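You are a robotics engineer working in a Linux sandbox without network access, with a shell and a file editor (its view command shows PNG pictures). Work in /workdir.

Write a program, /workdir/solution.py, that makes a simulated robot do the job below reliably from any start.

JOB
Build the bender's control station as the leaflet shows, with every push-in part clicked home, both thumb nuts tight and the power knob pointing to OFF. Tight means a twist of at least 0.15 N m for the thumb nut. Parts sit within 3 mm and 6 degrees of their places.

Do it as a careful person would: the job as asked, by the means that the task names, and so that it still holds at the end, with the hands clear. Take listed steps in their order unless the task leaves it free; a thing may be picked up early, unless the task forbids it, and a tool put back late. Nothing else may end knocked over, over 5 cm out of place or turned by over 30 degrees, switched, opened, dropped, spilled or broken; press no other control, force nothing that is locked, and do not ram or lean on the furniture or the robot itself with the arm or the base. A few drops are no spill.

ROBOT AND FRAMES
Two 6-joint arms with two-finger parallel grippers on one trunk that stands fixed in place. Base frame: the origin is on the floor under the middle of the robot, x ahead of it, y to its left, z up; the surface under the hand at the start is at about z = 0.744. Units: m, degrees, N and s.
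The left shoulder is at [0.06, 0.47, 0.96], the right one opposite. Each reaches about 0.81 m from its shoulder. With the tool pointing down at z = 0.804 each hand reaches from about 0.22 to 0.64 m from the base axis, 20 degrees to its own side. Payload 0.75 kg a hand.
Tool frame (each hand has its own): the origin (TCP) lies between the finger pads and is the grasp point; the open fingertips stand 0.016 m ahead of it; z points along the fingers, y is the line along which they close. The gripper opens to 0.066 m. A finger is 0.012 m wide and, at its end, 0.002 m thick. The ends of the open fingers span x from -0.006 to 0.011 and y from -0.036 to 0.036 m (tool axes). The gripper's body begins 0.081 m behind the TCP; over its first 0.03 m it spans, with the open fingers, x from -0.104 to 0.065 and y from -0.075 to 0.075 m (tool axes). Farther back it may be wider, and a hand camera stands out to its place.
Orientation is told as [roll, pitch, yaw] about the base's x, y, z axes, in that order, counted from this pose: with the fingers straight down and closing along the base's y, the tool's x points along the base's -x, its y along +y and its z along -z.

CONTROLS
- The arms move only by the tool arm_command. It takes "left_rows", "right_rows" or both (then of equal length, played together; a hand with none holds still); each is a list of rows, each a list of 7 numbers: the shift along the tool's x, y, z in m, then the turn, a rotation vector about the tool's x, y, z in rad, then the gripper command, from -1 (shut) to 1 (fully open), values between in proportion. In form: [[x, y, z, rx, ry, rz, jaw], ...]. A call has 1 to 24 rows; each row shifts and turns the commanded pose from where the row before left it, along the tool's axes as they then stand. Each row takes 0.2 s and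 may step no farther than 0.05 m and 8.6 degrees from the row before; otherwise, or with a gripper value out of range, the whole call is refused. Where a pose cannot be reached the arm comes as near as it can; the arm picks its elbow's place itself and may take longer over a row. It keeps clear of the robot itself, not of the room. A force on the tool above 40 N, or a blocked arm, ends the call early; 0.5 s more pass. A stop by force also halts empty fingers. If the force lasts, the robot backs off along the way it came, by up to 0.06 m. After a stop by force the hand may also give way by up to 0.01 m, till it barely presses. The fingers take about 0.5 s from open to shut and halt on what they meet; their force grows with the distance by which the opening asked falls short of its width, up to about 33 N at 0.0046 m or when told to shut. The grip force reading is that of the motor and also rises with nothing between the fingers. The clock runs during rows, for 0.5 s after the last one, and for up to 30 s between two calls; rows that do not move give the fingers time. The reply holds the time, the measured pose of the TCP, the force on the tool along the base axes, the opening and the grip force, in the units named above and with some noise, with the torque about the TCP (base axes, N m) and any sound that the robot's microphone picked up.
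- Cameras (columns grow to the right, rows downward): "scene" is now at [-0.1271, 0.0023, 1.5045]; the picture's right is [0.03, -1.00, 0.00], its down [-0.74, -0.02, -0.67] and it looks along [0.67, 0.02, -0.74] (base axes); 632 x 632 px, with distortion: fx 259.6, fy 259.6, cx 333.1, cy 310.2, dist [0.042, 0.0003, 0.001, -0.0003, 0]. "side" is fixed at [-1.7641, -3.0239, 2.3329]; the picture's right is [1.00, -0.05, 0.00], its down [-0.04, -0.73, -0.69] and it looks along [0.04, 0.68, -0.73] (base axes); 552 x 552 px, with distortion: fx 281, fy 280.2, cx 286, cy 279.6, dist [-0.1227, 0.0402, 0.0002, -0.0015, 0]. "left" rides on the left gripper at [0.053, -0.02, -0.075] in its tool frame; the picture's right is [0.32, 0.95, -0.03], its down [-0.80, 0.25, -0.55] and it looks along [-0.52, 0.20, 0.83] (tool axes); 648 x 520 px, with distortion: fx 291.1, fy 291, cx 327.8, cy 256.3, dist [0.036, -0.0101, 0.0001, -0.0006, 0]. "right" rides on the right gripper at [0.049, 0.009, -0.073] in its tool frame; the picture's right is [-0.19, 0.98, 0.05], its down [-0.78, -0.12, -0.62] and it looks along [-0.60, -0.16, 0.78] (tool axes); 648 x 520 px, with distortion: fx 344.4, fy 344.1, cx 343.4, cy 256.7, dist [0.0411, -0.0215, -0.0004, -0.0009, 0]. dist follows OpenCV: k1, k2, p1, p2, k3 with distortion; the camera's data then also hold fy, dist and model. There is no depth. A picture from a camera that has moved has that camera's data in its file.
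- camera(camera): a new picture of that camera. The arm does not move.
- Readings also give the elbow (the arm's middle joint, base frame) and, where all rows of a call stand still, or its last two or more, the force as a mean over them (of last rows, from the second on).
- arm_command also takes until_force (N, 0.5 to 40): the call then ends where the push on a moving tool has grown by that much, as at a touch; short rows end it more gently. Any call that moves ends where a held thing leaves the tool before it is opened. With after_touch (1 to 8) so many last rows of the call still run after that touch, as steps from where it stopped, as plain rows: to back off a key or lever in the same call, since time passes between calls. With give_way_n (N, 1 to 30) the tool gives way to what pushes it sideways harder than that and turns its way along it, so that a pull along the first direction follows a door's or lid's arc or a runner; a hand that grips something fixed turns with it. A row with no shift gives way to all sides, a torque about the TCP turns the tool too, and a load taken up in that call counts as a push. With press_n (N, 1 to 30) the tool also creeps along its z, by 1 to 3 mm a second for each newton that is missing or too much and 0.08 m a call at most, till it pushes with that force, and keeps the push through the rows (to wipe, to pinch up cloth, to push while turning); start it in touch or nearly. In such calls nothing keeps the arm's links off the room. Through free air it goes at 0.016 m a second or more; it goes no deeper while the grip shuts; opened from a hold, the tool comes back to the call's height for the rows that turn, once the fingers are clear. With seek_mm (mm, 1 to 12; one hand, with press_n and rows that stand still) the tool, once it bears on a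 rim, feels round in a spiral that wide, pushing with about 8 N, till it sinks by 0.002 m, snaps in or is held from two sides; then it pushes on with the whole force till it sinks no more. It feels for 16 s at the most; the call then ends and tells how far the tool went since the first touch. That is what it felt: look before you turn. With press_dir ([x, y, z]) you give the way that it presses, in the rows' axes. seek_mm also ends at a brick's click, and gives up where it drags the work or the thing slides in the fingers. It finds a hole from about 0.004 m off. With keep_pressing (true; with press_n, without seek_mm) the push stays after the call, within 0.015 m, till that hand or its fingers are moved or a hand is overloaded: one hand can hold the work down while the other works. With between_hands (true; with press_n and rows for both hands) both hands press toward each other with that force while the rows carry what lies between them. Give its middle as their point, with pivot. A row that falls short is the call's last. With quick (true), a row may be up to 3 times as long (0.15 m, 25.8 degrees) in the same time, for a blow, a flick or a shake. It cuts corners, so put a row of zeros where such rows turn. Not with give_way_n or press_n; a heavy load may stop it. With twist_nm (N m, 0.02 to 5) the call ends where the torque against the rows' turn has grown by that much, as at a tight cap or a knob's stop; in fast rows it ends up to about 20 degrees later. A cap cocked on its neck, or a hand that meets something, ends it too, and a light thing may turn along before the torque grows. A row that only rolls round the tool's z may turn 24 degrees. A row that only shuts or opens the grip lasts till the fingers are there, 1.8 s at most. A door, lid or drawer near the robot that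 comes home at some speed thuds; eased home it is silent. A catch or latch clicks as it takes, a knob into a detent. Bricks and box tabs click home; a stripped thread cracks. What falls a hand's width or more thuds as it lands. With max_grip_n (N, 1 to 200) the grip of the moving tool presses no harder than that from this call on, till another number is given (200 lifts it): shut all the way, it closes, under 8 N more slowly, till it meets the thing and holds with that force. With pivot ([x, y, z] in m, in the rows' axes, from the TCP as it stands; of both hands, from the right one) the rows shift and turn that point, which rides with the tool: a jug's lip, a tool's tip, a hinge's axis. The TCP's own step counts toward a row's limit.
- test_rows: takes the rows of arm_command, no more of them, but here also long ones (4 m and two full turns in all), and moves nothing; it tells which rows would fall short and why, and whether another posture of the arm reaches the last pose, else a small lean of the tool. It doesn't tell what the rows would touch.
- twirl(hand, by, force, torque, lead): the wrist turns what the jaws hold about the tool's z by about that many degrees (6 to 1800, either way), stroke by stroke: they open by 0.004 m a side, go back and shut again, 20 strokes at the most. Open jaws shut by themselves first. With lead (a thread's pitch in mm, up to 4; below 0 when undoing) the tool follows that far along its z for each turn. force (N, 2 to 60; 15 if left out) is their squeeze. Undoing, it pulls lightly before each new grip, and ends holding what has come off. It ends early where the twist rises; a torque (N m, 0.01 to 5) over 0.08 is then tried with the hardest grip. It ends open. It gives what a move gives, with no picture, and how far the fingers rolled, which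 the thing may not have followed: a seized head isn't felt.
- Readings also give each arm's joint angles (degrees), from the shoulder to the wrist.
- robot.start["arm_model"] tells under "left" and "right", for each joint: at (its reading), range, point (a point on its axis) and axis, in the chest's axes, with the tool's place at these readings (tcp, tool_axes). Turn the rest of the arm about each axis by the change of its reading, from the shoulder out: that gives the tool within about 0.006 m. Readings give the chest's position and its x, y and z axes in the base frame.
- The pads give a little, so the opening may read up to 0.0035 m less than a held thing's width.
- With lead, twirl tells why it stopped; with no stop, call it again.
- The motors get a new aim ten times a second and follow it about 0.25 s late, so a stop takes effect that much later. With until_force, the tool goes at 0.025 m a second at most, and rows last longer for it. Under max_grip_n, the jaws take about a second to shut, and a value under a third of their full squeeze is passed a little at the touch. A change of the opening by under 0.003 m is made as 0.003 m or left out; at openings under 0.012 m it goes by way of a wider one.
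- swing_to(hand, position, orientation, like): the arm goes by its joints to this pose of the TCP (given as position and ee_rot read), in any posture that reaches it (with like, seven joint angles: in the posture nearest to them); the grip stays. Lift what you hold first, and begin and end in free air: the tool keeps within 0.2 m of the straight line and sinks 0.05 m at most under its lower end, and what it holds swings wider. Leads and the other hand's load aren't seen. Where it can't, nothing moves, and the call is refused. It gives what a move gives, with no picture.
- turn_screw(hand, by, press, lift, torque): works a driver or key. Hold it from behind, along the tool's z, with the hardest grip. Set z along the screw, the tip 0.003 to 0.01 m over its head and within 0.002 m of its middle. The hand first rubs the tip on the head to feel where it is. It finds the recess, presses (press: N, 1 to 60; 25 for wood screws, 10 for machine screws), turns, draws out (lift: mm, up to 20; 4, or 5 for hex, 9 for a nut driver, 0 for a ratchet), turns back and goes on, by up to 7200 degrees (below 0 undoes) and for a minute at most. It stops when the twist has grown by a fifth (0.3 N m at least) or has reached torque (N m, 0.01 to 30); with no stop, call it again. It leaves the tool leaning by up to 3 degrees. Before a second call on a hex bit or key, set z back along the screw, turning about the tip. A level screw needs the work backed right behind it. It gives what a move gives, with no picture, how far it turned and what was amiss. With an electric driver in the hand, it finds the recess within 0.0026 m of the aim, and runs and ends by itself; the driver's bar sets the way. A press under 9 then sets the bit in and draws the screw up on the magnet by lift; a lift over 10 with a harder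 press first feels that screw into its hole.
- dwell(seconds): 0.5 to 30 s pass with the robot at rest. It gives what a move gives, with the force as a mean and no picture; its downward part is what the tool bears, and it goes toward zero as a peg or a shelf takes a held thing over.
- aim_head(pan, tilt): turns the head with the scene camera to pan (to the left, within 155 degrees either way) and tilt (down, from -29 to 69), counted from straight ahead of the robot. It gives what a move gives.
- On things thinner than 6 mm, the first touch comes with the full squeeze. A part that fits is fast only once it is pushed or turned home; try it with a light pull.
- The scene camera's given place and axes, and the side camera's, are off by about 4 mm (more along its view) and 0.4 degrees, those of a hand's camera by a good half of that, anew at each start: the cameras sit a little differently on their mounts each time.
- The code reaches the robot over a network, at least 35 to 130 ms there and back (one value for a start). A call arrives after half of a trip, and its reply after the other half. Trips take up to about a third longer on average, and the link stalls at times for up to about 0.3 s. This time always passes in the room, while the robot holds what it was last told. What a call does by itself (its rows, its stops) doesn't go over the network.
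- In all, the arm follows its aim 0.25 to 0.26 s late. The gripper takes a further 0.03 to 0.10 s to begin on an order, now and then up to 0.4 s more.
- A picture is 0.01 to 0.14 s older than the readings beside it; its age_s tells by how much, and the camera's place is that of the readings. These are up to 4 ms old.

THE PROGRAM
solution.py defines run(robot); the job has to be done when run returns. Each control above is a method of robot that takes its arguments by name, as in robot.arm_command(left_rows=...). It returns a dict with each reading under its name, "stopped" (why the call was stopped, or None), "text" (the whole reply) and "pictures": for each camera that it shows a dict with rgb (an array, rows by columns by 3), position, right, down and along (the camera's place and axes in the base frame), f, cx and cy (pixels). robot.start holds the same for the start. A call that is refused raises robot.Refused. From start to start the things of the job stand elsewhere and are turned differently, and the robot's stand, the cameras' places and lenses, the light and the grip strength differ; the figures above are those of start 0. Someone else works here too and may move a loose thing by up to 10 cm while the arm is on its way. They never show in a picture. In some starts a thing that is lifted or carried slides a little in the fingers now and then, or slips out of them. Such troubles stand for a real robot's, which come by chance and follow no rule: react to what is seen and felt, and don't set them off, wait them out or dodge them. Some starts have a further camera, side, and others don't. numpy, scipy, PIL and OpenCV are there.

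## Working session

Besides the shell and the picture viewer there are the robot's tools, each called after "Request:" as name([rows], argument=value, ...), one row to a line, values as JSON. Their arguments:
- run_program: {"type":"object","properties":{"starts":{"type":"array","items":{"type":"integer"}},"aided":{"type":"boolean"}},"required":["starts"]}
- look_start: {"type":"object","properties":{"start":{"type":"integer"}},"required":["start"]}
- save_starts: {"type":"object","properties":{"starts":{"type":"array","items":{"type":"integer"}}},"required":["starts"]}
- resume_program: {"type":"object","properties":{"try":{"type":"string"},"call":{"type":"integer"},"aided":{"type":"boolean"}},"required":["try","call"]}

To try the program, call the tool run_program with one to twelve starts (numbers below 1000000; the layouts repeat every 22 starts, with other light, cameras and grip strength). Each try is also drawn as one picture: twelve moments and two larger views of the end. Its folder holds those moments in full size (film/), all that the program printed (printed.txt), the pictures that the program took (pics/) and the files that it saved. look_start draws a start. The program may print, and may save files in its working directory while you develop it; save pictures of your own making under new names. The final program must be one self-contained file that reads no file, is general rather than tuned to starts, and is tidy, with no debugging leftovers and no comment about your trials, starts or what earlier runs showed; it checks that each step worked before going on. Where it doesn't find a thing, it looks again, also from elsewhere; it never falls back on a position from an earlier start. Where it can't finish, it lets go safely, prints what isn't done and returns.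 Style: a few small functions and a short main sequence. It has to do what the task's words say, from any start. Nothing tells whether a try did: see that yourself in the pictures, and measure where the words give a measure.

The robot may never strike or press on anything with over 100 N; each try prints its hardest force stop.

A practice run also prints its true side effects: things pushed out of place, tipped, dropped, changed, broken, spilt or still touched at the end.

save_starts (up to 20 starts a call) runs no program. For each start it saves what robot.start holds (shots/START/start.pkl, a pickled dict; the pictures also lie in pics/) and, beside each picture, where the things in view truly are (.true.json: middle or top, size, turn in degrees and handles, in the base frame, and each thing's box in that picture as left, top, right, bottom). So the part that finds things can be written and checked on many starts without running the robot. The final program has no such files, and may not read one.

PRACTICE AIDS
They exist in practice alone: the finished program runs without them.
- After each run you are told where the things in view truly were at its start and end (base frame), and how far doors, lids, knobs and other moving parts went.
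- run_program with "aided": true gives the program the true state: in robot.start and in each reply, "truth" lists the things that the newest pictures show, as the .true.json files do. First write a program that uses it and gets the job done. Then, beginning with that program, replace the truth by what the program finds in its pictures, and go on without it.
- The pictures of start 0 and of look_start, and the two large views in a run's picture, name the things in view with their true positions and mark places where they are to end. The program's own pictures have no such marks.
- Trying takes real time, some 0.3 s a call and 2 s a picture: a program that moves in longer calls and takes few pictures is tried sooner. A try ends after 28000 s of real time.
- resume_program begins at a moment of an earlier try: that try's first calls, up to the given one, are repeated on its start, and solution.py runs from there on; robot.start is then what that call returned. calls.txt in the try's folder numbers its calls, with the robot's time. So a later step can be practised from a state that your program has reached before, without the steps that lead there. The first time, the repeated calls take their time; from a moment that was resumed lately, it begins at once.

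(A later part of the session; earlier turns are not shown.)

```bash
cd /workdir/src; cat p6_bench.py p7_plan.py
```

```text
# ---------------------------------------------------------------- what is on the table

CRUISE = 135
STANDS = [(290, 25, 0, 0), (270, 30, 40, 0), (260, 35, -45, -35), (250, 35, 60, 35),
          (250, 35, 0, 35), (250, 30, -40, 0), (250, 35, 0, -35), (230, 15, 0, 0)]
NEAR_STANDS = [(230, 0, 0, 0), (220, 5, 70, 20), (220, 5, -70, -20)]


class Thing:
    """A thing that has been seen, with its pose and the parts that are fitted to it."""

    def __init__(self, kind, T, scale):
        self.kind, self.pose, self.scale, self.fitted = kind, T, scale, []

    @property
    def middle(self):
        return apply(self.pose, self.kind.shape.middle * self.scale)

    @property
    def fittings(self):
        return [apply(self.pose, solid) for part in self.fitted for solid in part.solids]

    @property
    def solids(self):
        return [apply(self.pose, solid * self.scale) for solid in self.kind.shape.solids] + self.fittings

    def seat(self, at):
        return self.pose @ pose(at=np.multiply(at, self.scale))

    def hides(self, view, points):
        eye, *points = apply(inv(self.pose), np.vstack([view.camera[:3, 3], points])) / self.scale
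        return self.kind.shape.hides(eye, np.array(points), 3)


class Bench:
    """The arms, and all that is known of the table."""

    def __init__(self, robot):
        self.robot, self.arms = robot, [Arm(robot, side) for side in HANDED]
        self.cal, self.out = Calibration(self.arms), list(self.arms)
        self.leaflet, self.cover, self.base = self.big = [Thing(kind, None, 1) for kind in (LEAFLET_KIND, COVER_KIND, BASE_KIND)]
        self.station, self.loose, self.astray, self.reserved = self.base, [], [], []
        self.hold = self.last_seen = None

    def rise(self, arm, load=0):
        while arm.tool[2, 3] < self.cal.table + CRUISE + load - 15:
            if not arm.line(shift(z=self.cal.table + CRUISE + load - arm.tool[2, 3]) @ arm.tool):
                raise Failed(f"the {arm.side} hand is caught")

    def park(self, but=None):
        for arm in [arm for arm in self.out if arm is not but]:
            self.rise(arm)
            arm.swing(leaning(SHOULDER[arm.side] + (225, 0, 50), 0, 0))
            self.out.remove(arm)

    def travel(self, arm, T, load=0):
        """Takes one hand over everything to T, with the other hand out of the way."""
        self.park(arm)
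        self.out, lift = [arm], self.cal.table + CRUISE + load - T[2, 3]
        self.rise(arm, load)
        arm.swing(shift(z=max(lift, 0)) @ T, 30 if self.hold else 45)
        if lift > 0 and not arm.line(T):
            raise Failed(f"the {arm.side} arm met something")

    def look_at(self, arm, at, distance, lean=0, spin=0, aside=0):
        """A picture from the nearest pose to the asked one that the arm can take, or None."""
        eye, arm.jaw = arm.mount[:3, 3], WIDE
        for more in range(0, 50, 5):
            T = leaning((0, 0, 0), arm.bearing(at) + aside * DEG, (lean + more) * DEG, spin * DEG)
            gaze, T[:3, 3] = apply(T, unit([14, 0, 15] - eye)), at - apply(T, eye)
            T[:3, 3] -= gaze * max(distance + more, (self.cal.table + CRUISE - T[2, 3]) / max(-gaze[2], 0.3))
            if slack(arm.joints(T)) > 3 * DEG and T[0, 3] > 200 and abs(T[1, 3] - 100 * T[1, 2]) < 520:
                self.travel(arm, T)
                return arm.look()

    def faces(self, view, points):
        """Whether the view shows each point from near, and well clear of the big things."""
        points = np.reshape(points, (-1, 3))
        shown = view.shows(view.project(points[:, None] + np.r_[np.eye(3), -np.eye(3)] * 7)).all(1)
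        return shown & (norm(points - view.camera[:3, 3], axis=1) < 350) & ~np.any([big.hides(view, points) for big in self.big], 0)

    def find_big(self, things):
        """Finds big things roughly, with the head's camera."""
        self.park()
        for pan, tilt in (0, 46), (18, 52), (-18, 40):
            self.robot.aim_head(pan=pan, tilt=tilt)
            view, scores = View(self.robot.camera(camera="scene")["pictures"]["scene"]), []
            for thing in self.big:
                if thing in things:
                    thing.pose, thing.scale, score = spot(view, thing.kind)
                    scores.append(score)
                    dbg(thing.kind.name, tw(thing.pose), '%.2f %.2f' % (thing.scale, score))  #D
                view = view.without(thing.solids)
            if min(scores) > 0.65:
                return
        raise Failed("the base, the cover or the leaflet is not in sight")

    def measure(self, thing, arms, stands):
        """Looks at a big thing from several sides, which tells its pose and the arms' errors."""
        index, count = self.cal.new_place(thing.pose), 0
        height = COVER_KIND.seats[0][2] if self.cover is thing is self.station else 0
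        for arm, stand in product(sorted(arms, key=lambda arm: arm not in self.out), stands):
            if view := self.look_at(arm, thing.middle, *stand):
                reach = 75 if len(self.cal.sightings[arm]) < 3 or not count else 40
                T, score, information = locate(view, thing.kind, thing.pose, self.cal.scale, reach)
                pre = off(T, thing.pose)  #D
                if score > 0.58 - 0.01 * len(thing.fitted):
                    self.cal.add(view, T, information, index, height)
                    thing.pose, count = self.cal.place(index) @ shift(z=height * self.cal.scale), count + 1
                    self.base.scale = self.cover.scale = self.cal.scale
                dbg(' measure', thing.kind.name, arm.side, stand, 'score %.2f' % score, pre, 'scale %.3f table %.1f' % (self.cal.scale, self.cal.table))  #D
        return count > 0

    def find_again(self, thing):
        if not self.measure(thing, self.arms, NEAR_STANDS):
            self.find_big([thing])
            if not self.measure(thing, self.arms, NEAR_STANDS):
                raise Failed(f"the {thing.kind.name} is not in sight")

    def survey(self):
        self.find_big(self.big)
        self.cal.scale = (self.cover.scale + self.base.scale) / 2
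        if not self.measure(self.base, self.arms[::-1], STANDS) or not self.measure(self.cover, self.arms, NEAR_STANDS):
            raise Failed("the hands' cameras do not see the base and the cover")

    def missing(self):
        known = [thing.kind for thing in self.loose + self.base.fitted + self.cover.fitted]
        return [kind for kind in PARTS if known.count(kind) < len(kind.seats)]

    def find_parts(self):
        """Looks over the table from several sides, first where a part was lost, until none is missing."""
        cells = np.array(list(product(range(240, 760, 45), range(-540, 541, 45), [self.cal.table + 15])))
        cells = cells[[all(abs(apply(inv(big.pose), at)[:2] / (130, 70)).max() > big.scale for big in self.big[1:]) for at in cells]]
        nearness = np.exp(-(norm(cells[:, None] - cells, axis=2) / 90) ** 2)
        rounds = [] if self.last_seen is None else [2 * (norm((cells - self.last_seen)[:, :2], axis=1) < 130)]
        seen, busy, views = np.zeros(len(cells)), np.zeros(len(cells)), []
        for wanted in rounds + [1.5, 3, 5]:
            while self.missing() and (lack := (wanted + 2 * busy - seen).clip(0, 1)).any():
                k = np.argmax(lack * (nearness @ lack).clip(0, 5) * [1 + (self.arms[int(at[1] < 0)] in self.out) for at in cells])
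                arm, aside = self.arms[int(cells[k, 1] < 0)], (0, 35, -35)[len(views) % 3]
                seen += nearness[k] ** 2 / 2
                if view := self.look_at(arm, cells[k], 215, 10, 0, aside) or self.look_at(arm, cells[k], 215, -20, aside):
                    views.append(view)
                    seen += self.faces(view, cells)
                    for _, at in self.patches(view, self.loose):
                        busy[norm(cells - at, axis=1).argmin()] = 1
            if self.missing():  #D
                dbg('search', len(views), 'views', [k.name for k in self.missing()][:3]); keep('search', self, views)  #D
            self.recognise(views)
        if self.missing():
            raise Failed("not found: " + ", ".join(kind.name for kind in self.missing()))

    def patches(self, view, known):
        """The hue and the place of each patch in the view that might be a missing part."""
        return [(hue, at) for hue in sorted({kind.hue for kind in self.missing()}) for at in blobs(view, hue, self.cal.table + 15)
                if self.faces(view, at)[0]
                and not any(thing.hides(view, view.cast(view.project(at), self.cal.table))[0] for thing in self.big + known)]

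    def guesses(self, view, hue, at):
        """The missing parts that could make a patch, each in each way of lying, with the yaw that fits best."""
        table, scale = self.cal.table, self.cal.scale
        for kind in self.missing():
            for rest in kind.rests if kind.hue == hue else ():
                height = Thing(kind, kind.lying(rest, 0, (0, 0, table), scale), scale).middle[2]
                x, y, _ = view.cast(view.project(at), height)[0]
                yaws = np.arange(0, 360 / (kind.turns if abs(rest[2, 2]) > 0.99 else 1), 15) * DEG
                for T in slide(view, kind, [kind.lying(rest, yaw, (x, y, table), scale) for yaw in yaws], scale, 16)[:1]:
                    T, score = match(view, kind, T, scale, 2)
                    if score > 0.45:
                        yield Thing(kind, T, scale)

    def recognise(self, views):
        """Adds the missing parts that explain the patches best in all the views together."""
        rated = []
        for view in views:
            for hue, at in self.patches(view, self.loose + [part for score, part in rated if score > 0.66]):
                for part in self.guesses(view, hue, at):
                    scores = [match(v, part.kind, part.pose, part.scale, 5)[1] for v in views if self.faces(v, part.middle)[0]]
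                    rated.append((np.mean(sorted(scores)[len(scores) // 4:] + [0.35]) - 0.04 * (tilt_of(part.pose) > 0.3), part))
        for score, part in sorted(rated, key=lambda pair: -pair[0]):
            if all(norm((part.middle - other.middle)[:2]) > 18 for other in self.loose) and score > .42: dbg('  cand %.2f' % score, part.kind.name, part.middle.round(), 'tilt %.0f' % (tilt_of(part.pose) / DEG), part.kind in self.missing())  #D
            if score > 0.5 and part.kind in self.missing() and all(norm((part.middle - other.middle)[:2]) > 18 for other in self.loose):
                self.loose.append(part)

    def check(self, view, thing, solids=()):
        """Corrects a thing's pose by a close view; one that is not there is given up for lost."""
        eye = view.camera[:3, 3]
        if thing in self.big:
            view = view.without(list(solids) + thing.fittings)
            T, score, _ = locate(view, thing.kind, thing.pose, thing.scale, 12, ON_TABLE)
            if score < 0.6:
                T, score, _ = locate(view, thing.kind, thing.pose, thing.scale, 50, ON_TABLE)
        else:
            view = view.without([solid for other in self.loose if norm(other.middle - eye) < norm(thing.middle - eye) for solid in other.solids])
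            T, score = match(view, thing.kind, match(view, thing.kind, thing.pose, thing.scale, 20)[0], thing.scale, 2)
        dbg(' check', thing.kind.name, '%.2f' % score, off(T, thing.pose)); snap('check', view, [(thing.kind.shape, T, thing.scale)])  #D
        if score < 0.42:
            self.lose(thing)
        thing.pose = T

    def lose(self, thing):
        self.last_seen = thing.middle
        if thing in self.loose:
            self.loose.remove(thing)
        else:
            self.astray.append(thing)
        raise Failed(f"the {thing.kind.name} is not where it was")


# ---------------------------------------------------------------- planning

REGRASP = 60


class Relief:
    """How high things stand over each millimetre of the table, with several margins round them."""

    def __init__(self, solids, table):
        self.table, self.maps = table, {margin: np.zeros((1600, 1100), np.uint8) for margin in (1, 3, 7, 14)}
        for solid in sorted(solids, key=lambda solid: solid[:, 2].max()):
            outline = cv2.convexHull((solid[:, :2] + (0, 800)).round().astype(np.int32))
            height = int(np.clip(round(solid[:, 2].max() - table), 0, 255))
            for margin, heights in self.maps.items():
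                cv2.polylines(cv2.fillConvexPoly(heights, outline, height), [outline], True, height, 2 * margin)

    def clearance(self, points, margin):
        x, y = (points[..., 0] + 0.5).clip(0, 1099).astype(int), (points[..., 1] + 800.5).clip(0, 1599).astype(int)
        return (points[..., 2] - self.table - self.maps[margin][y, x]).min(-1)

    def strain(self, arm, tools, openings, lenient=False):
        """How awkward each tool pose is; endless where it is out of reach or the hand would hit something."""
        lean = 180 - tilt_of(tools) / DEG
        above = shift(z=np.maximum(self.table + CRUISE - tools[:, 2, 3], 35)) @ tools
        room = np.minimum(slack(arm.joints(tools)), slack(arm.joints(above)) + 2 * DEG) / DEG
        cost = np.where((room > 2 - 3 * lenient) & (lean < 62 + 5 * lenient), 0.4 * lean + (lean - 25).clip(0) + 1.5 * (14 - room).clip(0), np.inf)
        index = np.flatnonzero(cost < np.inf)
        fingers = np.concatenate([(FINGER_POINTS + np.outer(openings[index] / 2, (0, 1, 0))[:, None]) * (1, side, 1) for side in (1, -1)], 1)
        fingers, body = apply(tools[index], fingers), apply(tools[index], arm.body)
        for points, margin, gap, price in ((fingers, 1, 1.2, np.inf), (fingers, 3, 1.2, 25), (fingers, 7, 1.2, 8),
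                                           (body, 3 if lenient else 7, 0 if lenient else 4, np.inf), (body, 14, 12, 15)):
            cost[index] += np.where(self.clearance(points, margin) < gap, price, 0)
        return cost

    def free_spots(self):
        """Places spread over the table where a part can be set down with room round it."""
        room = cv2.distanceTransform(np.uint8(self.maps[1] == 0), cv2.DIST_L2, 5)[::5, ::5]
        y, x = np.indices(room.shape) * 5 - np.array([800, 0])[:, None, None]
        spots = {np.argmax(np.minimum(room, 60) - np.hypot(x - u, y - v) / 2) for u in (270, 370, 470, 570) for v in range(-420, 421, 70)}
        return [np.array([x.flat[k], y.flat[k], self.table]) for k in sorted(spots) if room.flat[k] > 42]


def relief_of(bench, without, more=()):
    things = [thing for thing in [bench.cover, bench.base] + bench.loose if thing not in without]
    leaflet = [apply(bench.leaflet.pose, solid * bench.leaflet.scale) for solid in LEAFLET_ROOM]
    return Relief([solid for thing in things for solid in thing.solids] + leaflet + SURROUNDINGS + list(more), bench.cal.table)


def grasp_costs(bench, relief, kind, T, seating=False, askew=True):
    """What each grasp on a thing at T costs, by arm, by alike turn and by grasp."""
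    costs = []
    for arm in bench.arms:
        tools, widths, poor = kind.grasps(arm, round(bench.cal.scale, 2))
        tools = T @ tools
        cost = np.where((abs(tools[:, 2, 1]) < 0.2) & (askew | (poor < ASKEW)), poor, np.inf)
        if seating:
            cost += seating_cost(kind, tools)
        some = cost < np.inf
        cost[some] += relief.strain(arm, tools[some], widths[some] + (5 if seating else 10))
        costs.append(cost.reshape(kind.turns, -1))
    return np.array(costs)


def seating_cost(kind, tools):
    """Parts are pushed home with the hand nearly upright; a nut needs it quite upright."""
    lean = 180 - tilt_of(tools) / DEG
    if kind is COVER_KIND:
        return 0 * lean
    return np.where(lean < (3 if kind is NUT_KIND else 39), 4 * (lean - 20).clip(0), np.inf)


def plan(bench, thing, seat=None):
    """The first carry on a thing's best way to the seat, or to a free spot: cost, arm, grasp, width, stop or None."""
    kind, relief, scale = thing.kind, relief_of(bench, [thing]), bench.cal.scale
    tools, widths, _ = kind.grasps(bench.arms[0], round(scale, 2))
    here = grasp_costs(bench, relief, kind, thing.pose)
    onward, first, stops = np.full(here[:, 0].shape, np.inf), np.full(here[:, 0].shape, -1), []
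    if seat is not None:
        onward = grasp_costs(bench, relief, kind, seat, seating=True, askew=False).min(1)
    if kind in PARTS and here.min() < np.inf and (here + onward[:, None]).min() > here.min() + REGRASP + 20:
        spots = relief_of(bench, [thing], bench.reserved).free_spots()
        rests = kind.rests if tilt_of(thing.pose) > 0.3 else kind.rests[:1]
        stops = [kind.lying(rest, yaw * DEG, at, scale) for rest in rests if rest[2, 2] > -0.5 for at in spots
                 for yaw in range(0, 360 // (kind.turns if rest[2, 2] > 0.99 else 1), 30)]
        handy = np.tile(here.min((0, 1)) < here.min() + 30, kind.turns)
        there = np.array([grasp_costs(bench, relief, kind, T, askew=handy).min(1) + norm(T[:3, 3] - thing.middle) / 60 for T in stops])
        for _ in range(3):
            rest_of_way = (there + onward).min((1, 2)) + REGRASP if seat is not None else 200 * tilt_of(np.array(stops))
            by_stop = there + rest_of_way[:, None, None]
            first, onward = np.where(by_stop.min(0) < onward, by_stop.argmin(0), first), np.minimum(by_stop.min(0), onward)
    total = here + onward[:, None]
    side, turned, grasp = np.unravel_index(total.argmin(), total.shape)
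    index = turned * total.shape[2] + grasp
    return total.min(), bench.arms[side], tools[index], widths[index], (stops + [None])[first[side, grasp]]


def next_carry(bench, things, seat=None):
    """The best first carry for one of the things; where none can be gripped, one that takes a neighbour away."""
    (cost, *carry), thing = min(((plan(bench, thing, seat), thing) for thing in things), key=lambda option: option[0][0])
    if cost < np.inf:
        return thing, *carry
    inward = thing.middle + 40 * unit(min((at - thing.middle for at in SHOULDER.values()), key=norm))
    bench.reserved.append(rod(260, 0, TABLE + 30, *inward[:2]))
    for other in sorted(bench.loose, key=lambda other: norm(other.middle - inward)):
        if other is not thing and norm(other.middle - inward) < 140:
            cost, *carry = plan(bench, other)
            if cost < np.inf:
                return other, *carry
    raise Failed(f"the {thing.kind.name} cannot be reached")


def plan_drag(bench):
    """Where to pull the station so that both hands reach it: goal, floor swept, parts in the way, arm, grasp, width."""
    station, options = bench.station, []
    for x, y in product((310, 335, 360), (-40, 0, 40)):
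        goal = flat(x, y, station.pose[2, 3], -np.pi / 2)
        way = blend(station.pose, goal, np.linspace(0, 1, 7))
        swept = list(apply(way, box(260, 140, 0, 9) * station.scale)) + [apply(goal, box(300, 180, 0, 9) * station.scale)]
        floor = Relief(swept, bench.cal.table)
        in_way = [part for part in bench.loose if floor.clearance(np.vstack(part.solids), 7) < -4]
        relief = relief_of(bench, in_way + [station, bench.base])
        costs = np.max([grasp_costs(bench, relief, station.kind, T) for T in way], 0).reshape(2, -1)
        side, grasp = np.unravel_index(costs.argmin(), costs.shape)
        tools, widths, _ = station.kind.grasps(bench.arms[side], round(station.scale, 2))
        options.append((costs.min() + 20 * len(in_way) + (x + abs(y)) / 2, goal, swept, in_way, bench.arms[side], tools[grasp], widths[grasp]))
    cost, *drag = min(options, key=lambda option: option[0])
    if cost == np.inf:
        raise Failed("the base cannot be reached")
    return drag
```

```bash
cd /workdir/src; cat p8_skills.py p9_main.py dbg.py mk.sh
```

```text
# ---------------------------------------------------------------- handling


class Hold:
    """A thing in a hand."""

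    def __init__(self, bench, arm, thing):
        self.bench, self.arm, self.thing, self.width = bench, arm, thing, arm.opening + 1.3
        self.held = inv(arm.tool) @ thing.pose
        self.held[1, 3] -= apply(self.held, thing.kind.grip * thing.scale)[1]

    @property
    def pose(self):
        return self.arm.tool @ self.held

    def tool_for(self, T):
        return T @ inv(self.held)

    def feel(self):
        if self.arm.opening < 6:
            self.thing.pose, self.bench.hold = self.pose, None
            self.bench.lose(self.thing)

    def look(self):
        """Sees how the thing sits in the fingers now."""
        self.feel()
        view, thing = self.arm.look(), self.thing
        T, score, _ = refine(view, thing.kind.shape, view.tool @ self.held, thing.scale, (6, 5, 4, 3, 3, 2, 2, 1.5, 1, 1), IN_HAND, view.tool)
        dbg(' held', thing.kind.name, '%.2f' % score, off(inv(view.tool) @ T, self.held), '%.1f' % self.arm.opening); snap('held', view, [(thing.kind.shape, T, thing.scale)])  #D
        self.held, thing.pose = inv(view.tool) @ T, T
        return view

    def best_of(self, poses, extra=0):
        """Of poses for the thing, the one that is easiest for the hand."""
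        tools = self.tool_for(np.array(poses))
        cost = relief_of(self.bench, [self.thing]).strain(self.arm, shift(z=1.5) @ tools, np.full(len(tools), self.width + 4), lenient=True)
        cost = cost + 300 * abs(tools[:, 2, 1]) + extra
        if cost.min() == np.inf:
            raise Failed(f"the {self.thing.kind.name} sits badly in the hand")
        return poses[cost.argmin()]

    def carry(self, T):
        hang = self.arm.tool[2, 3] - apply(self.pose, self.thing.kind.shape.corners * self.thing.scale)[:, 2].min()
        self.bench.travel(self.arm, self.tool_for(T), max(hang - 20, 0))
        self.feel()

    def lower(self, T, heights, touching=False):
        self.arm.follow(self.arm.joints(self.tool_for(shift(z=heights) @ T)), touching)
        self.feel()
        return (self.pose - T)[:3, 3]

    def land(self, T):
        """Comes down from straight above T until the thing touches, or has sunk in."""
        for _ in range(5):
            if norm(self.lower(T, [10, 10, 7, 4.5, 2.5])[:2]) < 0.8:
                break
        e = off(self.pose, T)  #D
        sunk = -self.lower(T, [1, -0.5, -2, -3.5, -5], touching=True)[2]
        dbg('  land', _, e[:3], '->', off(self.pose, T), self.arm.force)  #D
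        return sunk

    def press(self, force):
        done = self.arm.bear(self.arm.tool, self.held[:3, 3], force, rest=2)
        self.feel()
        return done

    def release(self, gap):
        self.arm.relax()
        self.thing.pose, self.bench.hold = self.pose, None
        self.arm.grip(self.width + gap)
        self.arm.line(self.arm.tool @ shift(z=-50), 10)


def pick(bench, thing, arm, grasp, width):
    """Grips the thing after a close look at it."""
    arm.jaw, expected = width + 12, thing.pose
    bench.travel(arm, thing.pose @ grasp @ shift(z=-50))
    bench.check(arm.look(), thing)
    if norm((thing.pose @ grasp - expected @ grasp)[:3, 3]) > 6:
        raise Failed(f"the {thing.kind.name} has moved")
    goal = thing.pose @ grasp
    for back in 28, 18, 9, 3, 0:
        arm.line(goal @ shift(z=-back), 5)
    for _ in range(3):
        if (abs(twist(inv(goal) @ arm.tool)[:3]) > (1, 2, 1)).any():
            arm.follow(arm.joints(goal @ shift(z=[-7, -7, -4, -2, 0])))
    dbg(' grip', tw(inv(goal) @ arm.tool), arm.force)  #D
    arm.grip(0, max_grip_n=200)
    dbg(' gripped %.1f of %.1f' % (arm.opening, width), tw(inv(goal) @ arm.tool))  #D
    if not 0.6 * width - 2 < arm.opening < width + 2:
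        bench.lose(thing)
    bench.hold = Hold(bench, arm, thing)
    return bench.hold


def set_down(hold, poses):
    bench, thing = hold.bench, hold.thing
    T = hold.best_of(poses)
    hold.carry(shift(z=30) @ T)
    hold.look()
    for heights in [22, 16], [12, 8], [6, 4]:
        hold.lower(T, heights)
    hold.lower(T, [2.5, 1, -0.5, -2], touching=True)
    dbg(' put', off(hold.pose, T), hold.arm.force)  #D
    hold.release(12)
    thing.pose = T
    bench.check(hold.arm.look(), thing)


def spiral(count):
    k = np.arange(count)
    return shift(0.4 * np.sqrt(k) * np.cos(2.4 * k), 0.4 * np.sqrt(k) * np.sin(2.4 * k))


def hover(hold, at):
    """Brings the thing over its seat and looks at both; gives the pose in which it is to sit."""
    station, kind = hold.bench.station, hold.thing.kind
    poses = kind.alike(station.seat(at))
    wound = HANDED[hold.arm.side] * hold.arm.joints(hold.tool_for(poses))[:, 5] / DEG
    seat = inv(station.pose) @ hold.best_of(poses, 5 * abs(wound + 135) * (kind is NUT_KIND))
    hold.carry(station.pose @ seat @ shift(z=kind.rim + 22))
    view = hold.look()
    if kind is not COVER_KIND:
        hold.bench.check(view, station, hold.thing.solids)
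    return station.pose @ seat


def push_in(hold, at):
    """Feels the part into its seat and presses until it clicks."""
    arm, rim, seat = hold.arm, hold.thing.kind.rim * hold.thing.scale, hover(hold, at)
    arm.clicked = False
    for offset in spiral(10):
        if hold.land(offset @ seat @ shift(z=rim)) > 2:
            for force in range(4, 30, 4):
                done = hold.press(force)
                dbg('  press', force, off(hold.pose, seat)[:3], arm.force)  #D
                if arm.clicked or not done or arm.force[2] > 31 or (force > 4 and (hold.pose - seat)[2, 3] > 2 + rim / 4):
                    break
            if arm.clicked or (hold.pose - seat)[2, 3] <= 2 + rim / 4:
                break
    if not arm.clicked:
        arm.relax()
        hold.look()
        if norm((hold.pose - seat)[:3, 3]) > 4:
            raise Failed(f"the {hold.thing.kind.name} does not go in")
    hold.release(6)
    return arm.clicked


def press_home(bench, part):
    """Presses on a part in its seat with the shut fingers until it clicks."""
    top = apply(part.pose, (0, 0, part.kind.shape.corners[:, 2].max() * part.scale))
    tools = np.array([leaning(top, side * DEG, lean * DEG) @ shift(-4, 0, -16) for side in range(0, 360, 15) for lean in range(-30, 31, 5)])
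    relief = relief_of(bench, [part])
    costs = np.array([relief.strain(arm, tools, np.zeros(len(tools))) for arm in bench.arms])
    arm, tool = bench.arms[costs.min(1).argmin()], tools[costs.min(0).argmin()]
    arm.jaw, arm.clicked = 0, False
    bench.travel(arm, shift(z=25) @ tool)
    for height in 14, 8, 4, -3:
        arm.line(shift(z=height) @ tool, 4, touching=height < 0)
    for force in range(6, 34, 3):
        if not arm.bear(arm.tool, (4, 0, 16), force, rest=2) or arm.clicked:
            break
        dbg('  top', force, off(arm.tool, tool)[:3], arm.force)  #D
    arm.relax()
    bench.rise(arm)
    return arm.clicked


def put_cover_on(hold, at):
    seat = hover(hold, at)
    for offset in spiral(10):
        if hold.land(offset @ seat @ shift(z=COVER_KIND.rim + 2)) > 3:
            hold.lower(seat, [6, 4, 2, 0, -2, -4], touching=True)
            hold.look()
            dbg('  cover', off(hold.pose, seat), hold.arm.force)  #D
            if (hold.pose - seat)[2, 3] < 2 and tilt_of(hold.pose) < DEG:
                return hold.release(12)
    raise Failed("the cover does not go on")


def start_nut(hold, at):
    """Turns the nut on its stud until a light pull shows that the thread has caught."""
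    arm, seat = hold.arm, hover(hold, at)
    for offset in spiral(6):
        hold.lower(seat, [30])
        hold.land(offset @ seat @ shift(z=NUT_KIND.rim + 1))
        for angle in np.arange(0, 271, 45) * DEG:
            T = offset @ seat @ flat(0, 0, (hold.pose - seat)[2, 3], -angle)
            arm.bear(hold.tool_for(T), hold.held[:3, 3], 2, rows=6)
            dbg('  thread', tw(inv(seat) @ hold.pose), arm.force, arm.torque)  #D
        low = hold.pose
        rise = hold.lower(low, [2, 4, 6, 8], touching=True)[2]
        dbg('  pull', rise, arm.force)  #D
        if rise < 4:
            arm.relax()
            return seat, (hold.tool_for(low) - seat)[2, 3]
    raise Failed("the thumb nut does not catch its thread")


def grip_nut(arm, seat, height, angle, force):
    arm.grip(36)
    arm.roll(angle)
    arm.line(flat(*apply(seat, (0, 0, height)), yaw_of(arm.tool @ DOWN)) @ DOWN)
    arm.grip(0, max_grip_n=force)


def wrench(arm):
    """Turns on in small steps; tells whether the nut stood firm against well over the twist asked for."""
    twists = [0]
    for angle in np.arange(-58, -20, 2) * DEG:
        arm.roll(angle)
        twists.append(arm.torque)
        dbg('  wrench %.1f' % (arm.q[5] / DEG), arm.torque, arm.force, arm.opening)  #D
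        if min(twists[-2:]) > 0.34 or min(twists[-7:]) > 0.24:
            return True
    return False


def screw_on(hold, at):
    arm, (seat, height) = hold.arm, start_nut(hold, at)
    hold.bench.hold, tight = None, False
    for _ in range(20):
        grip_nut(arm, seat, height, -150 * DEG, 12)
        p = tw(inv(seat) @ arm.tool @ DOWN)[:3]  #D
        free, height = arm.roll(150 * DEG, 15 * DEG, twist_nm=0.12), max(height - 0.8, 19)
        dbg('  stroke', p, tw(inv(seat) @ arm.tool @ DOWN)[:3], '%.0f' % (arm.q[5] / DEG), arm.torque, arm.force, '%.1f' % arm.opening)  #D
        if not free:
            grip_nut(arm, seat, height, -60 * DEG, 200)
            if tight := wrench(arm):
                break
    hold.release(14)
    return tight


# ---------------------------------------------------------------- the job


def recover(bench):
    """Sets down what is held, frees the hands and finds the big things that have moved."""
    if hold := bench.hold:
        kind, spots = hold.thing.kind, relief_of(bench, [hold.thing], bench.reserved).free_spots()
        bench.rise(hold.arm)
        hold.look()
        set_down(hold, [kind.lying(np.eye(4), yaw * DEG, at, hold.thing.scale) for at in spots for yaw in range(0, 360, 30)])
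    for arm in bench.out:
        arm.grip(arm.opening + 10)
        bench.rise(arm)
    while bench.astray:
        bench.find_again(bench.astray[0])
        bench.astray.pop(0)


def insist(bench, step, *details):
    """Repeats a step until it says that it is done, getting over what goes wrong on the way."""
    trouble = Failed("it took too many moves")
    for _ in range(14):
        try:
            checkpoint(bench, step.__name__, *details)  #D
            recover(bench)
            bench.find_parts()
            if step(bench, *details):
                return
        except Failed as failure:
            trouble = failure
            dbg('TROUBLE', failure)  #D
    raise trouble


def lift(bench, thing, arm, grasp, width):
    dbg('LIFT', thing.kind.name, thing.middle.round(), arm.side, 'lean %.0f' % (180 - tilt_of(thing.pose @ grasp) / DEG), (arm.joints(thing.pose @ grasp) / DEG).round())  #D
    hold = pick(bench, thing, arm, grasp, width)
    arm.line(shift(z=45) @ arm.tool, 10)
    hold.look()
    return hold


def bring_near(bench):
    """Slides the station to where both hands reach it, after taking the parts in its way aside."""
    station = bench.station
    if norm(station.pose[:2, 3] - (330, 0)) < 65 and abs(wrap(yaw_of(station.pose) + np.pi / 2)) < 30 * DEG:
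        bench.reserved = [apply(station.pose, box(300, 180, 0, 9) * station.scale)]
        return True
    goal, bench.reserved, in_way, *grip = plan_drag(bench)
    dbg('DRAG', tw(goal), [p.kind.name for p in in_way], grip[0].side, tw(grip[1] @ DOWN))  #D
    if in_way:
        thing, *grip, stop = next_carry(bench, in_way)
        return set_down(lift(bench, thing, *grip), thing.kind.alike(stop))
    hold = pick(bench, station, *grip)
    bench.hold, bench.astray = None, [station]
    for T in blend(station.pose, goal, np.arange(1, 5) / 4):
        hold.arm.line(hold.tool_for(T), 10, touching=True)
        dbg('  drag', off(hold.pose, T), hold.arm.force, hold.arm.opening)  #D
    hold.arm.line(shift(*(goal - hold.pose)[:2, 3].clip(-20, 20)) @ hold.tool_for(goal), 5, touching=True)
    hold.release(16)


def fit(bench, kind, at):
    """Makes the next carry toward having a thing of the kind in the seat; tells whether it sits there."""
    station, things = bench.station, [thing for thing in bench.loose + [bench.cover] if thing.kind is kind]
    if not bring_near(bench):
        return False
    thing, *grip, stop = next_carry(bench, things, station.seat(at))
    hold = lift(bench, thing, *grip)
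    if stop is not None:
        return set_down(hold, thing.kind.alike(stop))
    if kind is COVER_KIND:
        put_cover_on(hold, at)
        bench.station, bench.astray = thing, [thing]
        return True
    home = screw_on(hold, at) if kind is NUT_KIND else push_in(hold, at)
    thing.pose = station.seat(at)
    if not (home or (kind is not NUT_KIND and press_home(bench, thing))):
        print(f"Not sure: the {kind.name} may not be home.")
    thing.pose = inv(station.pose) @ thing.pose
    bench.loose.remove(thing)
    station.fitted.append(thing)
    return True


def run(robot):
    robot = Spy(robot)  #D
    steps = [(kind, at) for kind in INNER + [COVER_KIND, NUT_KIND] + OUTER for at in kind.seats]
    if RESUME: bench = restore(robot, RESUME, steps)  #D
    else:  #D
      bench = Bench(robot)
    try:
        if not RESUME:  #D
          bench.survey()
        while steps:
            insist(bench, fit, *steps[0])
            steps.pop(0)
        print("The control station is built.")
    except (Failed, robot.Refused) as trouble:
        print(f"Stopped, as {trouble}. Not fitted:", ", ".join(kind.name for kind, _ in steps))
    bench.park()

# ---- development only
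import pickle, time, os, sys, traceback
np.set_printoptions(precision=2, suppress=True, linewidth=220)
LOG = []
def dbg(*a):
    with open('dbg.txt', 'a') as f: print(f'[{Spy.n}]', *a, file=f)
class Spy:
    n = 0
    def __init__(s, robot): s.r = robot; s.start = robot.start; s.Refused = robot.Refused; s.truth = robot.start.get('truth')
    def __getattr__(s, name):
        def call(**k):
            r = getattr(s.r, name)(**k); Spy.n += 1; s.last = r
            if r.get('truth'): s.truth = r['truth']
            if name != 'camera':
                for l in r['text'].split('\n'):
                    if not l.startswith(('time', 'left_', 'right_', 'chest', 'head', 'left joints', 'right joints', 'stops so far')): dbg('   >>', l)
            return r
        return call
def true_pose(t): return flat(t['centre'][0] * 1e3, t['centre'][1] * 1e3, t['foot_top_z'][0] * 1e3, t['yaw'] * DEG)
def draw(v, items, k=2, crop=None):
    im = cv2.resize(v.rgb[..., ::-1], None, fx=k, fy=k, interpolation=cv2.INTER_CUBIC); U = []
    for sh, T, sc in items:
        u = v.edges(sh, T, sc)[1]; U.append(u)
        for p in u: cv2.circle(im, tuple(((p + .5) * k - .5).round().astype(int).tolist()), 0 if k < 3 else 1, (255, 0, 255), -1)
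    if crop:
        c = (v.project(apply(items[0][1], items[0][0].corners.mean(0))) * k).astype(int); im = cv2.getRectSubPix(im, (crop, crop), (float(c[0]) + .5, float(c[1]) + .5))
    return im
def tw(T): v = twist(T); return np.r_[v[:3], v[3:] / DEG].round(2)
def off(A, B): return np.r_[A[:3, 3] - B[:3, 3], twist(A @ inv(B))[3:] / DEG].round(2)
def slim(v):
    import copy
    v = copy.copy(v); v.image = None; v.__dict__.pop('hues',0); v.__dict__.pop('edge_maps',0); v.clear = v.clear.copy()
    if hasattr(v, 'arm'): v.side = v.arm.side; v.arm = None
    return v.__dict__
def fat(d):
    v = View.__new__(View); v.__dict__.update(d); v.image = cv2.GaussianBlur(np.sqrt(v.rgb.astype(np.float32) + 10) * 22, (0, 0), 0.7); return v

RESUME = None
def snap(name, v, items): cv2.imwrite('d%04d_%s.jpg' % (Spy.n, name), draw(v, items, 1.5)[:560])
def pack(b):
    th = lambda t: (t.kind.name, t.pose, t.scale, [th(f) for f in t.fitted]); every = b.big + b.loose
    return dict(n=Spy.n, arms=[{k: v for k, v in a.__dict__.items() if k != 'robot'} for a in b.arms], cal=dict(table=b.cal.table, scale=b.cal.scale, places=b.cal.places), sight=[b.cal.sightings[a] for a in b.arms],
        things=[th(t) for t in every], out=[b.arms.index(a) for a in b.out], station=every.index(b.station), astray=[every.index(t) for t in b.astray],
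        rest={k: v for k, v in b.__dict__.items() if k in ('reserved', 'last_seen')}, hold=b.hold and (b.arms.index(b.hold.arm), every.index(b.hold.thing), {k: v for k, v in b.hold.__dict__.items() if k not in ('bench', 'arm', 'thing')}))
def unpack(d, robot=None):
    K = {k.name: k for k in PARTS + [LEAFLET_KIND, COVER_KIND, BASE_KIND]}
    def th(x): t = Thing(K[x[0]], x[1], x[2]); t.fitted = [th(f) for f in x[3]]; return t
    b = Bench.__new__(Bench); b.robot = robot; b.arms = []
    for s in d['arms']: a = Arm.__new__(Arm); a.__dict__.update(s); a.robot = robot; b.arms.append(a)
    b.cal = Calibration(b.arms); b.cal.__dict__.update(d['cal']); b.cal.sightings = dict(zip(b.arms, d['sight'])); every = [th(x) for x in d['things']]
    b.leaflet, b.cover, b.base = b.big = every[:3]; b.loose = every[3:]; b.out = [b.arms[i] for i in d['out']]; b.station = every[d['station']]; b.astray = [every[i] for i in d['astray']]; b.__dict__.update(d['rest']); b.hold = None
    if d['hold']: h = b.hold = Hold.__new__(Hold); h.bench, h.arm, h.thing = b, b.arms[d['hold'][0]], every[d['hold'][1]]; h.__dict__.update(d['hold'][2])
    return b
def checkpoint(b, name, *a): pickle.dump(pack(b), open('c%d.pkl' % Spy.n, 'wb')); dbg('=====', name, *[getattr(x, 'name', x) for x in a], 'cpu %.0f' % time.process_time())
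def keep(name, b, views): pickle.dump((pack(b), [slim(v) for v in views]), open('%s%d.pkl' % (name, Spy.n), 'wb'))
def restore(robot, path, steps):
    d = pickle.load(open('/workdir/runs/' + path + '.pkl', 'rb')); b = unpack(d, robot); Spy.n = d['n']
    del steps[:len(b.base.fitted) + len(b.cover.fitted) + (b.station is b.cover)]
    return b
#!/bin/bash
# ./mk.sh            -> tidy program;  ./mk.sh dbg.py [x.py] -> with logging
cd /workdir/src
if [ $# = 0 ]; then cat p?_*.py | grep -v '#D$' > ../solution.py; else cat p?_*.py "$@" > ../solution.py; fi
python3 -m py_compile ../solution.py
```

```bash
cd /workdir/runs/031_start44; wc -l dbg.txt; grep -v "measure\|cand " dbg.txt | awk -F'[][]' '$2>=340 && $2<=735' | cut -c1-170 | head -190
```

```text
443 dbg.txt
[340]   land 4 [0.68 2.21 3.53] -> [ 0.14  0.31 -2.91 -0.17 -0.04  0.28] [-0.2  0.1  6.3]
[341]   press 4 [-0.09  0.27  4.26] [2.29 3.71 6.12]
[342]   press 8 [-0.11  0.09  2.39] [ 3.1   5.45 14.2 ]
[343]   press 12 [0.39 0.04 1.51] [ 1.72  2.91 18.39]
[344]   press 16 [ 0.21  0.05 -0.67] [ 3.36  5.87 18.04]
[345]    >> heard: snap
[345]   press 20 [ 0.24 -0.01 -2.35] [ 4.95  7.26 26.66]
[348] ===== fit fuse carrier (45, 31, 10) cpu 90
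[350] LIFT fuse carrier [ 560. -277.  762.] right lean 0 [ 21.  49.  67.   2.  65. -97.]
[354]  check fuse carrier 0.90 [-0.65  0.48 -0.72  0.43  0.3  -0.26]
[359]  grip [-0.05 -0.48  0.34  0.11 -0.16  0.06] [1.7 0.1 1.3]
[360]  gripped 27.6 of 28.2 [ 0.01 -0.56  0.44  0.13 -0.16  0.36]
[362]  held fuse carrier 0.83 [-0.45 -0.13  0.36  0.09 -1.63  0.22] 27.6
[368]  held fuse carrier 0.62 [-0.55 -0.3   2.21 -0.07  3.38  0.14] 27.6
[368]  check base 0.79 [-0.48  0.16 -0.02  0.11 -0.02 -0.17]
[372]   land 2 [ 0.26 -0.43  2.97] -> [ 0.96  1.1  -2.59  0.3  -0.12  0.07] [ 0.6 -0.3  3.8]
[373]   press 4 [1.08 1.07 5.57] [ 1.13  2.35 12.17]
[374]   press 8 [1.16 1.02 5.57] [ 3.54  4.83 13.79]
[378]   land 2 [-0.04  0.32  3.31] -> [ 0.76  1.51 -2.57  0.22 -0.31 -0.13] [ 1.2 -0.6  5.1]
[379]   press 4 [0.54 1.76 5.6 ] [ 1.25  2.13 10.1 ]
[380]   press 8 [0.59 1.71 5.59] [ 1.72  3.04 13.04]
[384]   land 2 [0.06 0.79 2.7 ] -> [ 0.17  0.82 -3.08  0.21 -0.21  0.07] [0.1 1.  3.1]
[385]   press 4 [-0.72 -0.79  4.15] [1.64 3.98 6.92]
[386]   press 8 [-0.79 -0.95  2.67] [ 5.39  7.56 12.18]
[387]   press 12 [-0.5  -1.13  1.77] [ 4.47  8.09 15.17]
[388]   press 16 [-0.41 -1.17  0.97] [ 5.27  8.71 20.74]
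[389]    >> heard: snap
[389]   press 20 [-0.7  -1.35 -2.41] [ 8.05 11.81 16.87]
[392] ===== fit fuse carrier (71, 31, 10) cpu 91
[394] LIFT fuse carrier [ 556. -174.  762.] right lean 0 [  30.   59.   49.    2.   74. -149.]
[399]  check fuse carrier 0.88 [ 0.32  1.16 -0.58 -0.   -0.03  4.  ]
[404]  grip [-0.56  0.47 -0.14  0.07 -0.04 -0.16] [0.  0.  2.3]
[405]  gripped 27.6 of 28.2 [-0.47  0.58  0.06  0.07 -0.04 -0.16]
[407]  held fuse carrier 0.68 [ 0.05 -0.07  0.69  0.03 -1.89  0.34] 27.6
[414]  held fuse carrier 0.56 [-0.58 -0.34  1.96 -0.04  2.3  -0.07] 27.6
[414]  check base 0.80 [-0.49 -0.78 -0.09 -0.15  0.01 -0.46]
[416]   land 0 [0.2  0.24 3.25] -> [ 1.14  1.91 -2.81  0.15 -0.18  0.08] [-1.1 -0.9  2.1]
[417]   press 4 [1.47 2.09 5.37] [3.1  3.66 8.08]
[418]   press 8 [1.57 2.05 5.38] [ 2.89  4.   13.58]
[424]   land 4 [0.91 0.32 3.48] -> [ 0.72  0.36 -2.8   0.16 -0.28 -0.22] [-0.2 -1.2  4.3]
[425]   press 4 [-0.51 -0.59  3.53] [2.57 4.23 6.66]
[426]   press 8 [-0.62 -0.73  2.93] [4.1  5.46 9.85]
[427]   press 12 [-0.49 -0.73  1.96] [ 5.43  7.48 13.9 ]
[428]   press 16 [-0.31 -1.1   0.07] [ 6.7   8.08 15.57]
[429]    >> heard: snap
[429]   press 20 [-0.42 -1.06 -2.62] [ 8.64  9.94 16.47]
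[432] ===== fit green contact block (-22.5, -26, 10) cpu 92
[434] LIFT green contact block [ 576. -219.  765.] right lean 0 [  25.   57.   51.    2.   73. -151.]
[439]  check green contact block 0.82 [ 1.28  1.67 -0.58  0.16 -0.05  1.06]
[444]  grip [ 0.42  0.08 -0.57  0.23  0.19 -0.06] [ 0.9 -0.9  1.8]
[445]  gripped 15.2 of 15.9 [-0.5   1.15  2.13 -0.15 -0.04 -0.07]
[447]  held green contact block 0.76 [ 0.36 -0.44  1.66  0.22  0.81 -0.1 ] 15.2
[453]  held green contact block 0.74 [-0.06 -0.06  0.68 -0.32  0.97  0.48] 15.2
[453]  check base 0.79 [-0.92 -0.06 -0.22 -0.01  0.21 -0.26]
[455]   land 0 [-0.44  0.51  3.94] -> [-0.11  0.15 -3.85  0.33 -0.27 -0.06] [ 1.1 -0.5  1.8]
[456]   press 4 [-1.06 -2.4   1.09] [3.44 7.15 2.64]
[457]   press 8 [-1.61 -4.02 -0.72] [2.81 5.92 7.06]
[458]   press 12 [-1.43 -4.02 -1.02] [ 4.61  9.28 16.52]
[459]    >> heard: snap
[459]   press 16 [-1.02 -3.62 -2.12] [ 6.43 12.5  21.07]
[462] ===== fit green contact block (22.5, -26, 10) cpu 93
[464] LIFT green contact block [ 627. -144.  765.] right lean 23 [  34.   66.   37.  -16.   63. -125.]
[468]  check green contact block 0.82 [ 0.32  0.68  0.75  0.01 -0.01  4.15]
[473]  grip [ 0.21  0.04  0.07  0.1   0.13 -0.12] [-9.2 -7.   1.9]
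[474]  gripped 27.6 of 28.1 [ 0.49 -0.27  0.09  0.37  0.06 -0.02]
[476]  held green contact block 0.84 [-2.08 -0.14  4.34 -0.34 -0.79 -0.07] 27.6
[483]  held green contact block 0.85 [-0.2   0.    0.43 -0.02  0.01 -0.2 ] 27.6
[483]  check base 0.82 [-1.83 -3.13  0.6   0.07  0.14  0.66]
[487]   land 2 [0.1  0.06 2.15] -> [ 0.87 -1.12 -5.68 -0.22  0.04  0.02] [ 0.3 -0.3  2.3]
[488]   press 4 [ 0.77 -1.23  1.78] [1.25 4.1  3.14]
[489]   press 8 [-0.86 -3.9  -3.41] [1.85 5.8  2.23]
[490]   press 12 [-0.73 -3.97 -3.72] [ 1.7   6.51 12.09]
[491]   press 16 [-0.69 -4.03 -3.83] [ 3.4   7.   15.24]
[492]   press 20 [-0.65 -4.14 -3.82] [ 5.37  9.25 18.25]
[493]    >> heard: snap
[493]   press 24 [-0.91 -3.82 -5.01] [ 4.58 12.67 18.4 ]
[496] ===== fit red contact block (67.5, -26, 10) cpu 94
[498] LIFT red contact block [ 343. -212.  765.] right lean 0 [ 42.  26. 112.   1.  42. -40.]
[502]  check red contact block 0.87 [ 1.85  3.81 -1.23  0.42 -0.   -1.02]
[510]  grip [-1.63 -1.11 -0.93  0.36 -0.47 -0.02] [0.4 0.7 1.9]
[511]  gripped 27.6 of 28.1 [-1.26 -1.24 -0.44  0.44 -0.27  0.08]
[513]  held red contact block 0.79 [-0.45 -0.34  1.07  0.27 -0.57  0.01] 27.6
[517]  held red contact block 0.78 [ 0.19 -0.   -0.11  0.02  0.38 -0.07] 27.6
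[517]  check base 0.57 [-1.07 -3.62  0.86  0.15 -0.09  0.31]
[521]   land 2 [-0.52 -0.38  2.84] -> [ 0.28  0.57 -5.56  0.15  0.07  0.06] [-0.4  1.1  1.4]
[522]   press 4 [0.29 0.45 2.2 ] [1.01 3.55 2.75]
[523]   press 8 [ 0.03 -0.15 -0.4 ] [3.26 5.71 3.02]
[524]   press 12 [-0.08 -0.24 -1.  ] [4.02 5.96 9.85]
[525]   press 16 [ 0.02 -0.34 -1.1 ] [ 4.87  5.85 14.96]
[526]   press 20 [ 0.06 -0.3  -1.22] [ 3.29  6.1  18.5 ]
[527]    >> heard: snap
[527]   press 24 [ 0.49 -0.09 -2.14] [ 4.33  6.98 21.31]
[530] ===== fit cover (0, 0, 5.5) cpu 96
[532] LIFT cover [572. 312. 782.] left lean 8 [ 19.  40.  76.   5.  57. -28.]
[536]  check cover 0.77 [-0.06 -0.39 -0.15 -0.15  0.02 -0.05]
[543]  grip [ 0.08 -1.15 -0.2   0.34  0.17  0.24] [-1.7  0.6  0.7]
[544]  gripped 29.2 of 29.0 [ 0.02 -0.51 -0.2   0.16  0.18  0.34]
[546]  held cover 0.69 [-0.2   0.06  0.26 -0.23 -0.39  0.13] 29.2
[550]  held cover 0.69 [-0.1   0.02  0.06 -0.08 -0.06 -0.02] 29.2
[556]   land 4 [-1.06 -0.32  2.66] -> [-0.05 -2.5  -1.61 -0.47 -0.05 -0.02] [ 1.3 -2.8  0.3]
[559]   land 1 [0.04 0.07 3.35] -> [ 0.39 -1.36 -2.65 -0.2  -0.09  0.01] [ 1.1 -1.3 -0.8]
[563]   land 2 [-0.37  0.53  0.6 ] -> [ 0.43 -1.72 -0.03 -0.33 -0.07  0.  ] [ 0.3 -2.5 -0.2]
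[568]   land 3 [-0.08  0.32  1.71] -> [ 0.17 -0.41 -1.89 -0.17  0.05 -0.  ] [-2.3  5.7 -1.9]
[571]   land 1 [0.54 0.31 3.11] -> [ 1.2  -0.33 -0.93 -0.11 -0.03  0.01] [ 1.5 -2.6 -0.7]
[574]   land 1 [-0.03 -0.29  3.93] -> [ 0.65 -1.62 -0.41 -0.44 -0.27  0.11] [ 0.3 -2.1 -1.2]
[578]   land 2 [-0.07 -0.19  3.53] -> [ 0.74 -1.27 -1.1  -0.13 -0.17 -0.38] [ 0.2 -2.2  0.2]
[584]   land 4 [-0.21 -1.33  2.5 ] -> [-0.14 -1.44 -0.88 -0.39  0.01 -0.01] [ 0.9 -2.1 -0.9]
[588]   land 2 [-0.05  0.62  0.53] -> [ 0.15  0.02 -3.17 -0.06 -0.11  0.02] [ 0.7 -3.8  1.8]
[590]  held cover 0.69 [-0.82  0.22 -0.04 -0.28 -0.89 -0.33] 29.2
[590]   cover [ 2.64 -2.73  6.64 -1.13 -1.17  0.48] [-0.5 -1.8 13.7]
[596]   land 4 [-0.6   0.9   2.77] -> [ 0.16  0.38 -4.18  0.08  0.08 -0.13] [ 0.7 -2.4  0.5]
[598]  held cover 0.68 [-0.26  0.25 -0.07 -0.22 -0.27 -0.04] 29.2
[598]   cover [ 0.72 -0.52 -1.77 -0.16 -0.22 -0.19] [ 0.5 -4.2  6.4]
[601] ===== fit thumb nut (-100, 32, 60) cpu 97
[615] LIFT thumb nut [322. 140. 755.] left lean 0 [ 52.  33. 103.   1.  43.  52.]
[619]  check thumb nut 0.81 [ 0.57 -0.68 -1.21  0.02 -0.03  1.72]
[624]  grip [-0.02 -0.18 -0.83  0.13 -0.16  0.01] [ 1.8 -0.8  1.3]
[625]  gripped 23.9 of 24.4 [ 0.19 -0.18 -0.53  0.13 -0.06  0.01]
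[627]  held thumb nut 0.61 [-0.76 -0.22  0.93 -0.3  -0.53 -0.07] 23.9
[632]  held thumb nut 0.54 [-0.25  0.02  0.39 -0.21 -0.14 -0.07] 23.9
[632]  check cover 0.83 [ 0.05  0.56 -0.56  0.05  0.11 -0.03]
[636]   land 1 [-0.44  0.57  2.43] -> [-1.06  1.43 -3.06  0.44  0.03  0.06] [-1.9  3.3  5.3]
[637]   thread [ 1.24  1.19  5.94  0.11 -0.43  0.07] [-3.6  4.6  6.3] 0.01
[638]   thread [  0.8    0.81   5.73   0.33  -0.45 -45.04] [-5.5  7.8  3.8] 0.01
[639]   thread [  0.23   0.78   5.52  -0.02  -0.23 -90.03] [-3.5  6.   5.6] 0.02
[640]   thread [  -0.23    1.26    5.35    0.21   -0.19 -134.63] [-5.1  7.6  5.6] 0.07
[641]   thread [  -0.23    1.83    5.18    0.11    0.2  -179.92] [-2.9  2.   3.5] 0.02
[642]   thread [  0.11   2.24   5.     0.08  -0.7  134.88] [-7.2  8.9  6.1] 0.06
[643]   thread [ 0.85  1.39  4.73 -0.05 -0.98 90.39] [-3.8  5.  17.1] 0.09
[644]   pull 4.550175280239841 [ 0.2 -2.6 -7.8]
[651]   land 4 [1.   0.24 2.02] -> [ 0.79  0.02 -2.38  0.04  0.09  0.26] [0.4 0.3 3. ]
[652]   thread [-0.01 -0.85  6.62 -0.    0.07  0.06] [-1.4  1.   4.1] 0.01
[653]   thread [ -1.35   0.84   6.61  -0.2   -0.13 -45.13] [-3.4  2.7  3.2] 0.01
[654]   thread [ -0.8    2.65   6.62   0.45  -0.07 -89.93] [-4.6  4.5  1. ] 0.01
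[655]   thread [   0.62    2.63    5.95    0.51    0.09 -134.92] [-5.7  5.8  3.6] 0.06
[656]   thread [   0.58    3.18    5.79    0.57    0.67 -179.81] [-4.6  4.6  3.5] 0.07
[657]   thread [  1.16   2.38   5.62  -0.41  -0.91 135.09] [-4.5  6.   4.6] 0.05
[658]   thread [ 1.99  1.44  5.55 -0.12 -1.37 90.09] [-2.8  5.9 13.8] 0.1
[659]   pull 3.2462161908068765 [-2.   0.  -9.5]
[665]   stroke [-1.38  2.11 26.7 ] [ 0.27  2.   26.6 ] -150 0.03 [ 0.1 -3.  -1.5] 23.9
[670]   stroke [-1.42  2.92 26.19] [ 1.23  0.56 25.89] -150 -0.01 [ 2.1 -2.5  0.1] 24.4
[675]   stroke [-1.84  0.73 27.98] [-2.7  -1.34 28.17] -150 0.01 [ 1.5 -4.1 -0.5] 21.4
[680]   stroke [-2.43  0.52 24.69] [-3.48  1.85 24.19] -150 0.04 [-3.9  1.5  3.8] 24.4
[685]   stroke [ 1.59  1.32 20.71] [ 3.79  3.21 19.43] -150 0.08 [0.  2.2 7.4] 24.6
[690]   stroke [ 3.6   0.86 20.12] [ 2.88  2.04 19.52] -150 0.03 [ 0.9 -1.5 -1.6] 24.4
[695]   stroke [-1.25  0.12 22.08] [-1.19 -1.9  23.69] -150 0.06 [ 2.  -1.9 -1.5] 24.4
[700]   stroke [-3.13 -0.72 24.68] [-0.82 -1.12 24.58] -150 0.04 [0.6 0.2 0.9] 22.5
[705]   stroke [-0.99  1.48 20.19] [ 0.32 -0.22 19.5 ] -149 0.02 [ 0.3 -1.9 -2.1] 24.4
[710]   stroke [ 0.31  0.99 19.3 ] [-1.08  4.28 19.01] 65 -0.11 [-1.9 -0.6  0.7] 23.5
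[715]   wrench 59.9 0.29 [ 1.4 -2.2  0.1] 24.6
[716]   wrench 57.4 0.28 [ 1.  -2.3 -0.3] 24.6
[717]   wrench 55.8 0.26 [-0.9 -1.5  1.4] 24.6
[718]   wrench 54.0 0.23 [ 0.4 -1.1 -0.1] 24.400000000000002
[719]   wrench 51.9 0.23 [ 0.5 -1.5 -0.1] 24.400000000000002
[720]   wrench 49.6 0.15 [ 1.3 -1.3  0. ] 24.2
[721]   wrench 46.9 0.13 [ 2.7 -2.4  1.6] 24.2
[722]   wrench 45.5 0.14 [-0.8 -0.4 -0.4] 23.900000000000002
[723]   wrench 43.7 0.26 [-0.6  1.9 -0.6] 23.900000000000002
[724]   wrench 42.2 0.27 [-1.8  1.3  0.2] 23.900000000000002
[725]   wrench 40.2 0.35 [-0.1 -0.3 -0.4] 23.900000000000002
[726]   wrench 38.3 0.38 [-0.2 -1.8 -0.5] 23.900000000000002
[729] ===== fit thumb nut (100, 32, 60) cpu 104
[730] LIFT thumb nut [ 567. -399.  754.] right lean 0 [ 7. 46. 76.  2. 59. 12.]
[734]  check thumb nut 0.84 [ 0.74  0.37 -0.05 -0.   -0.06  0.95]
```

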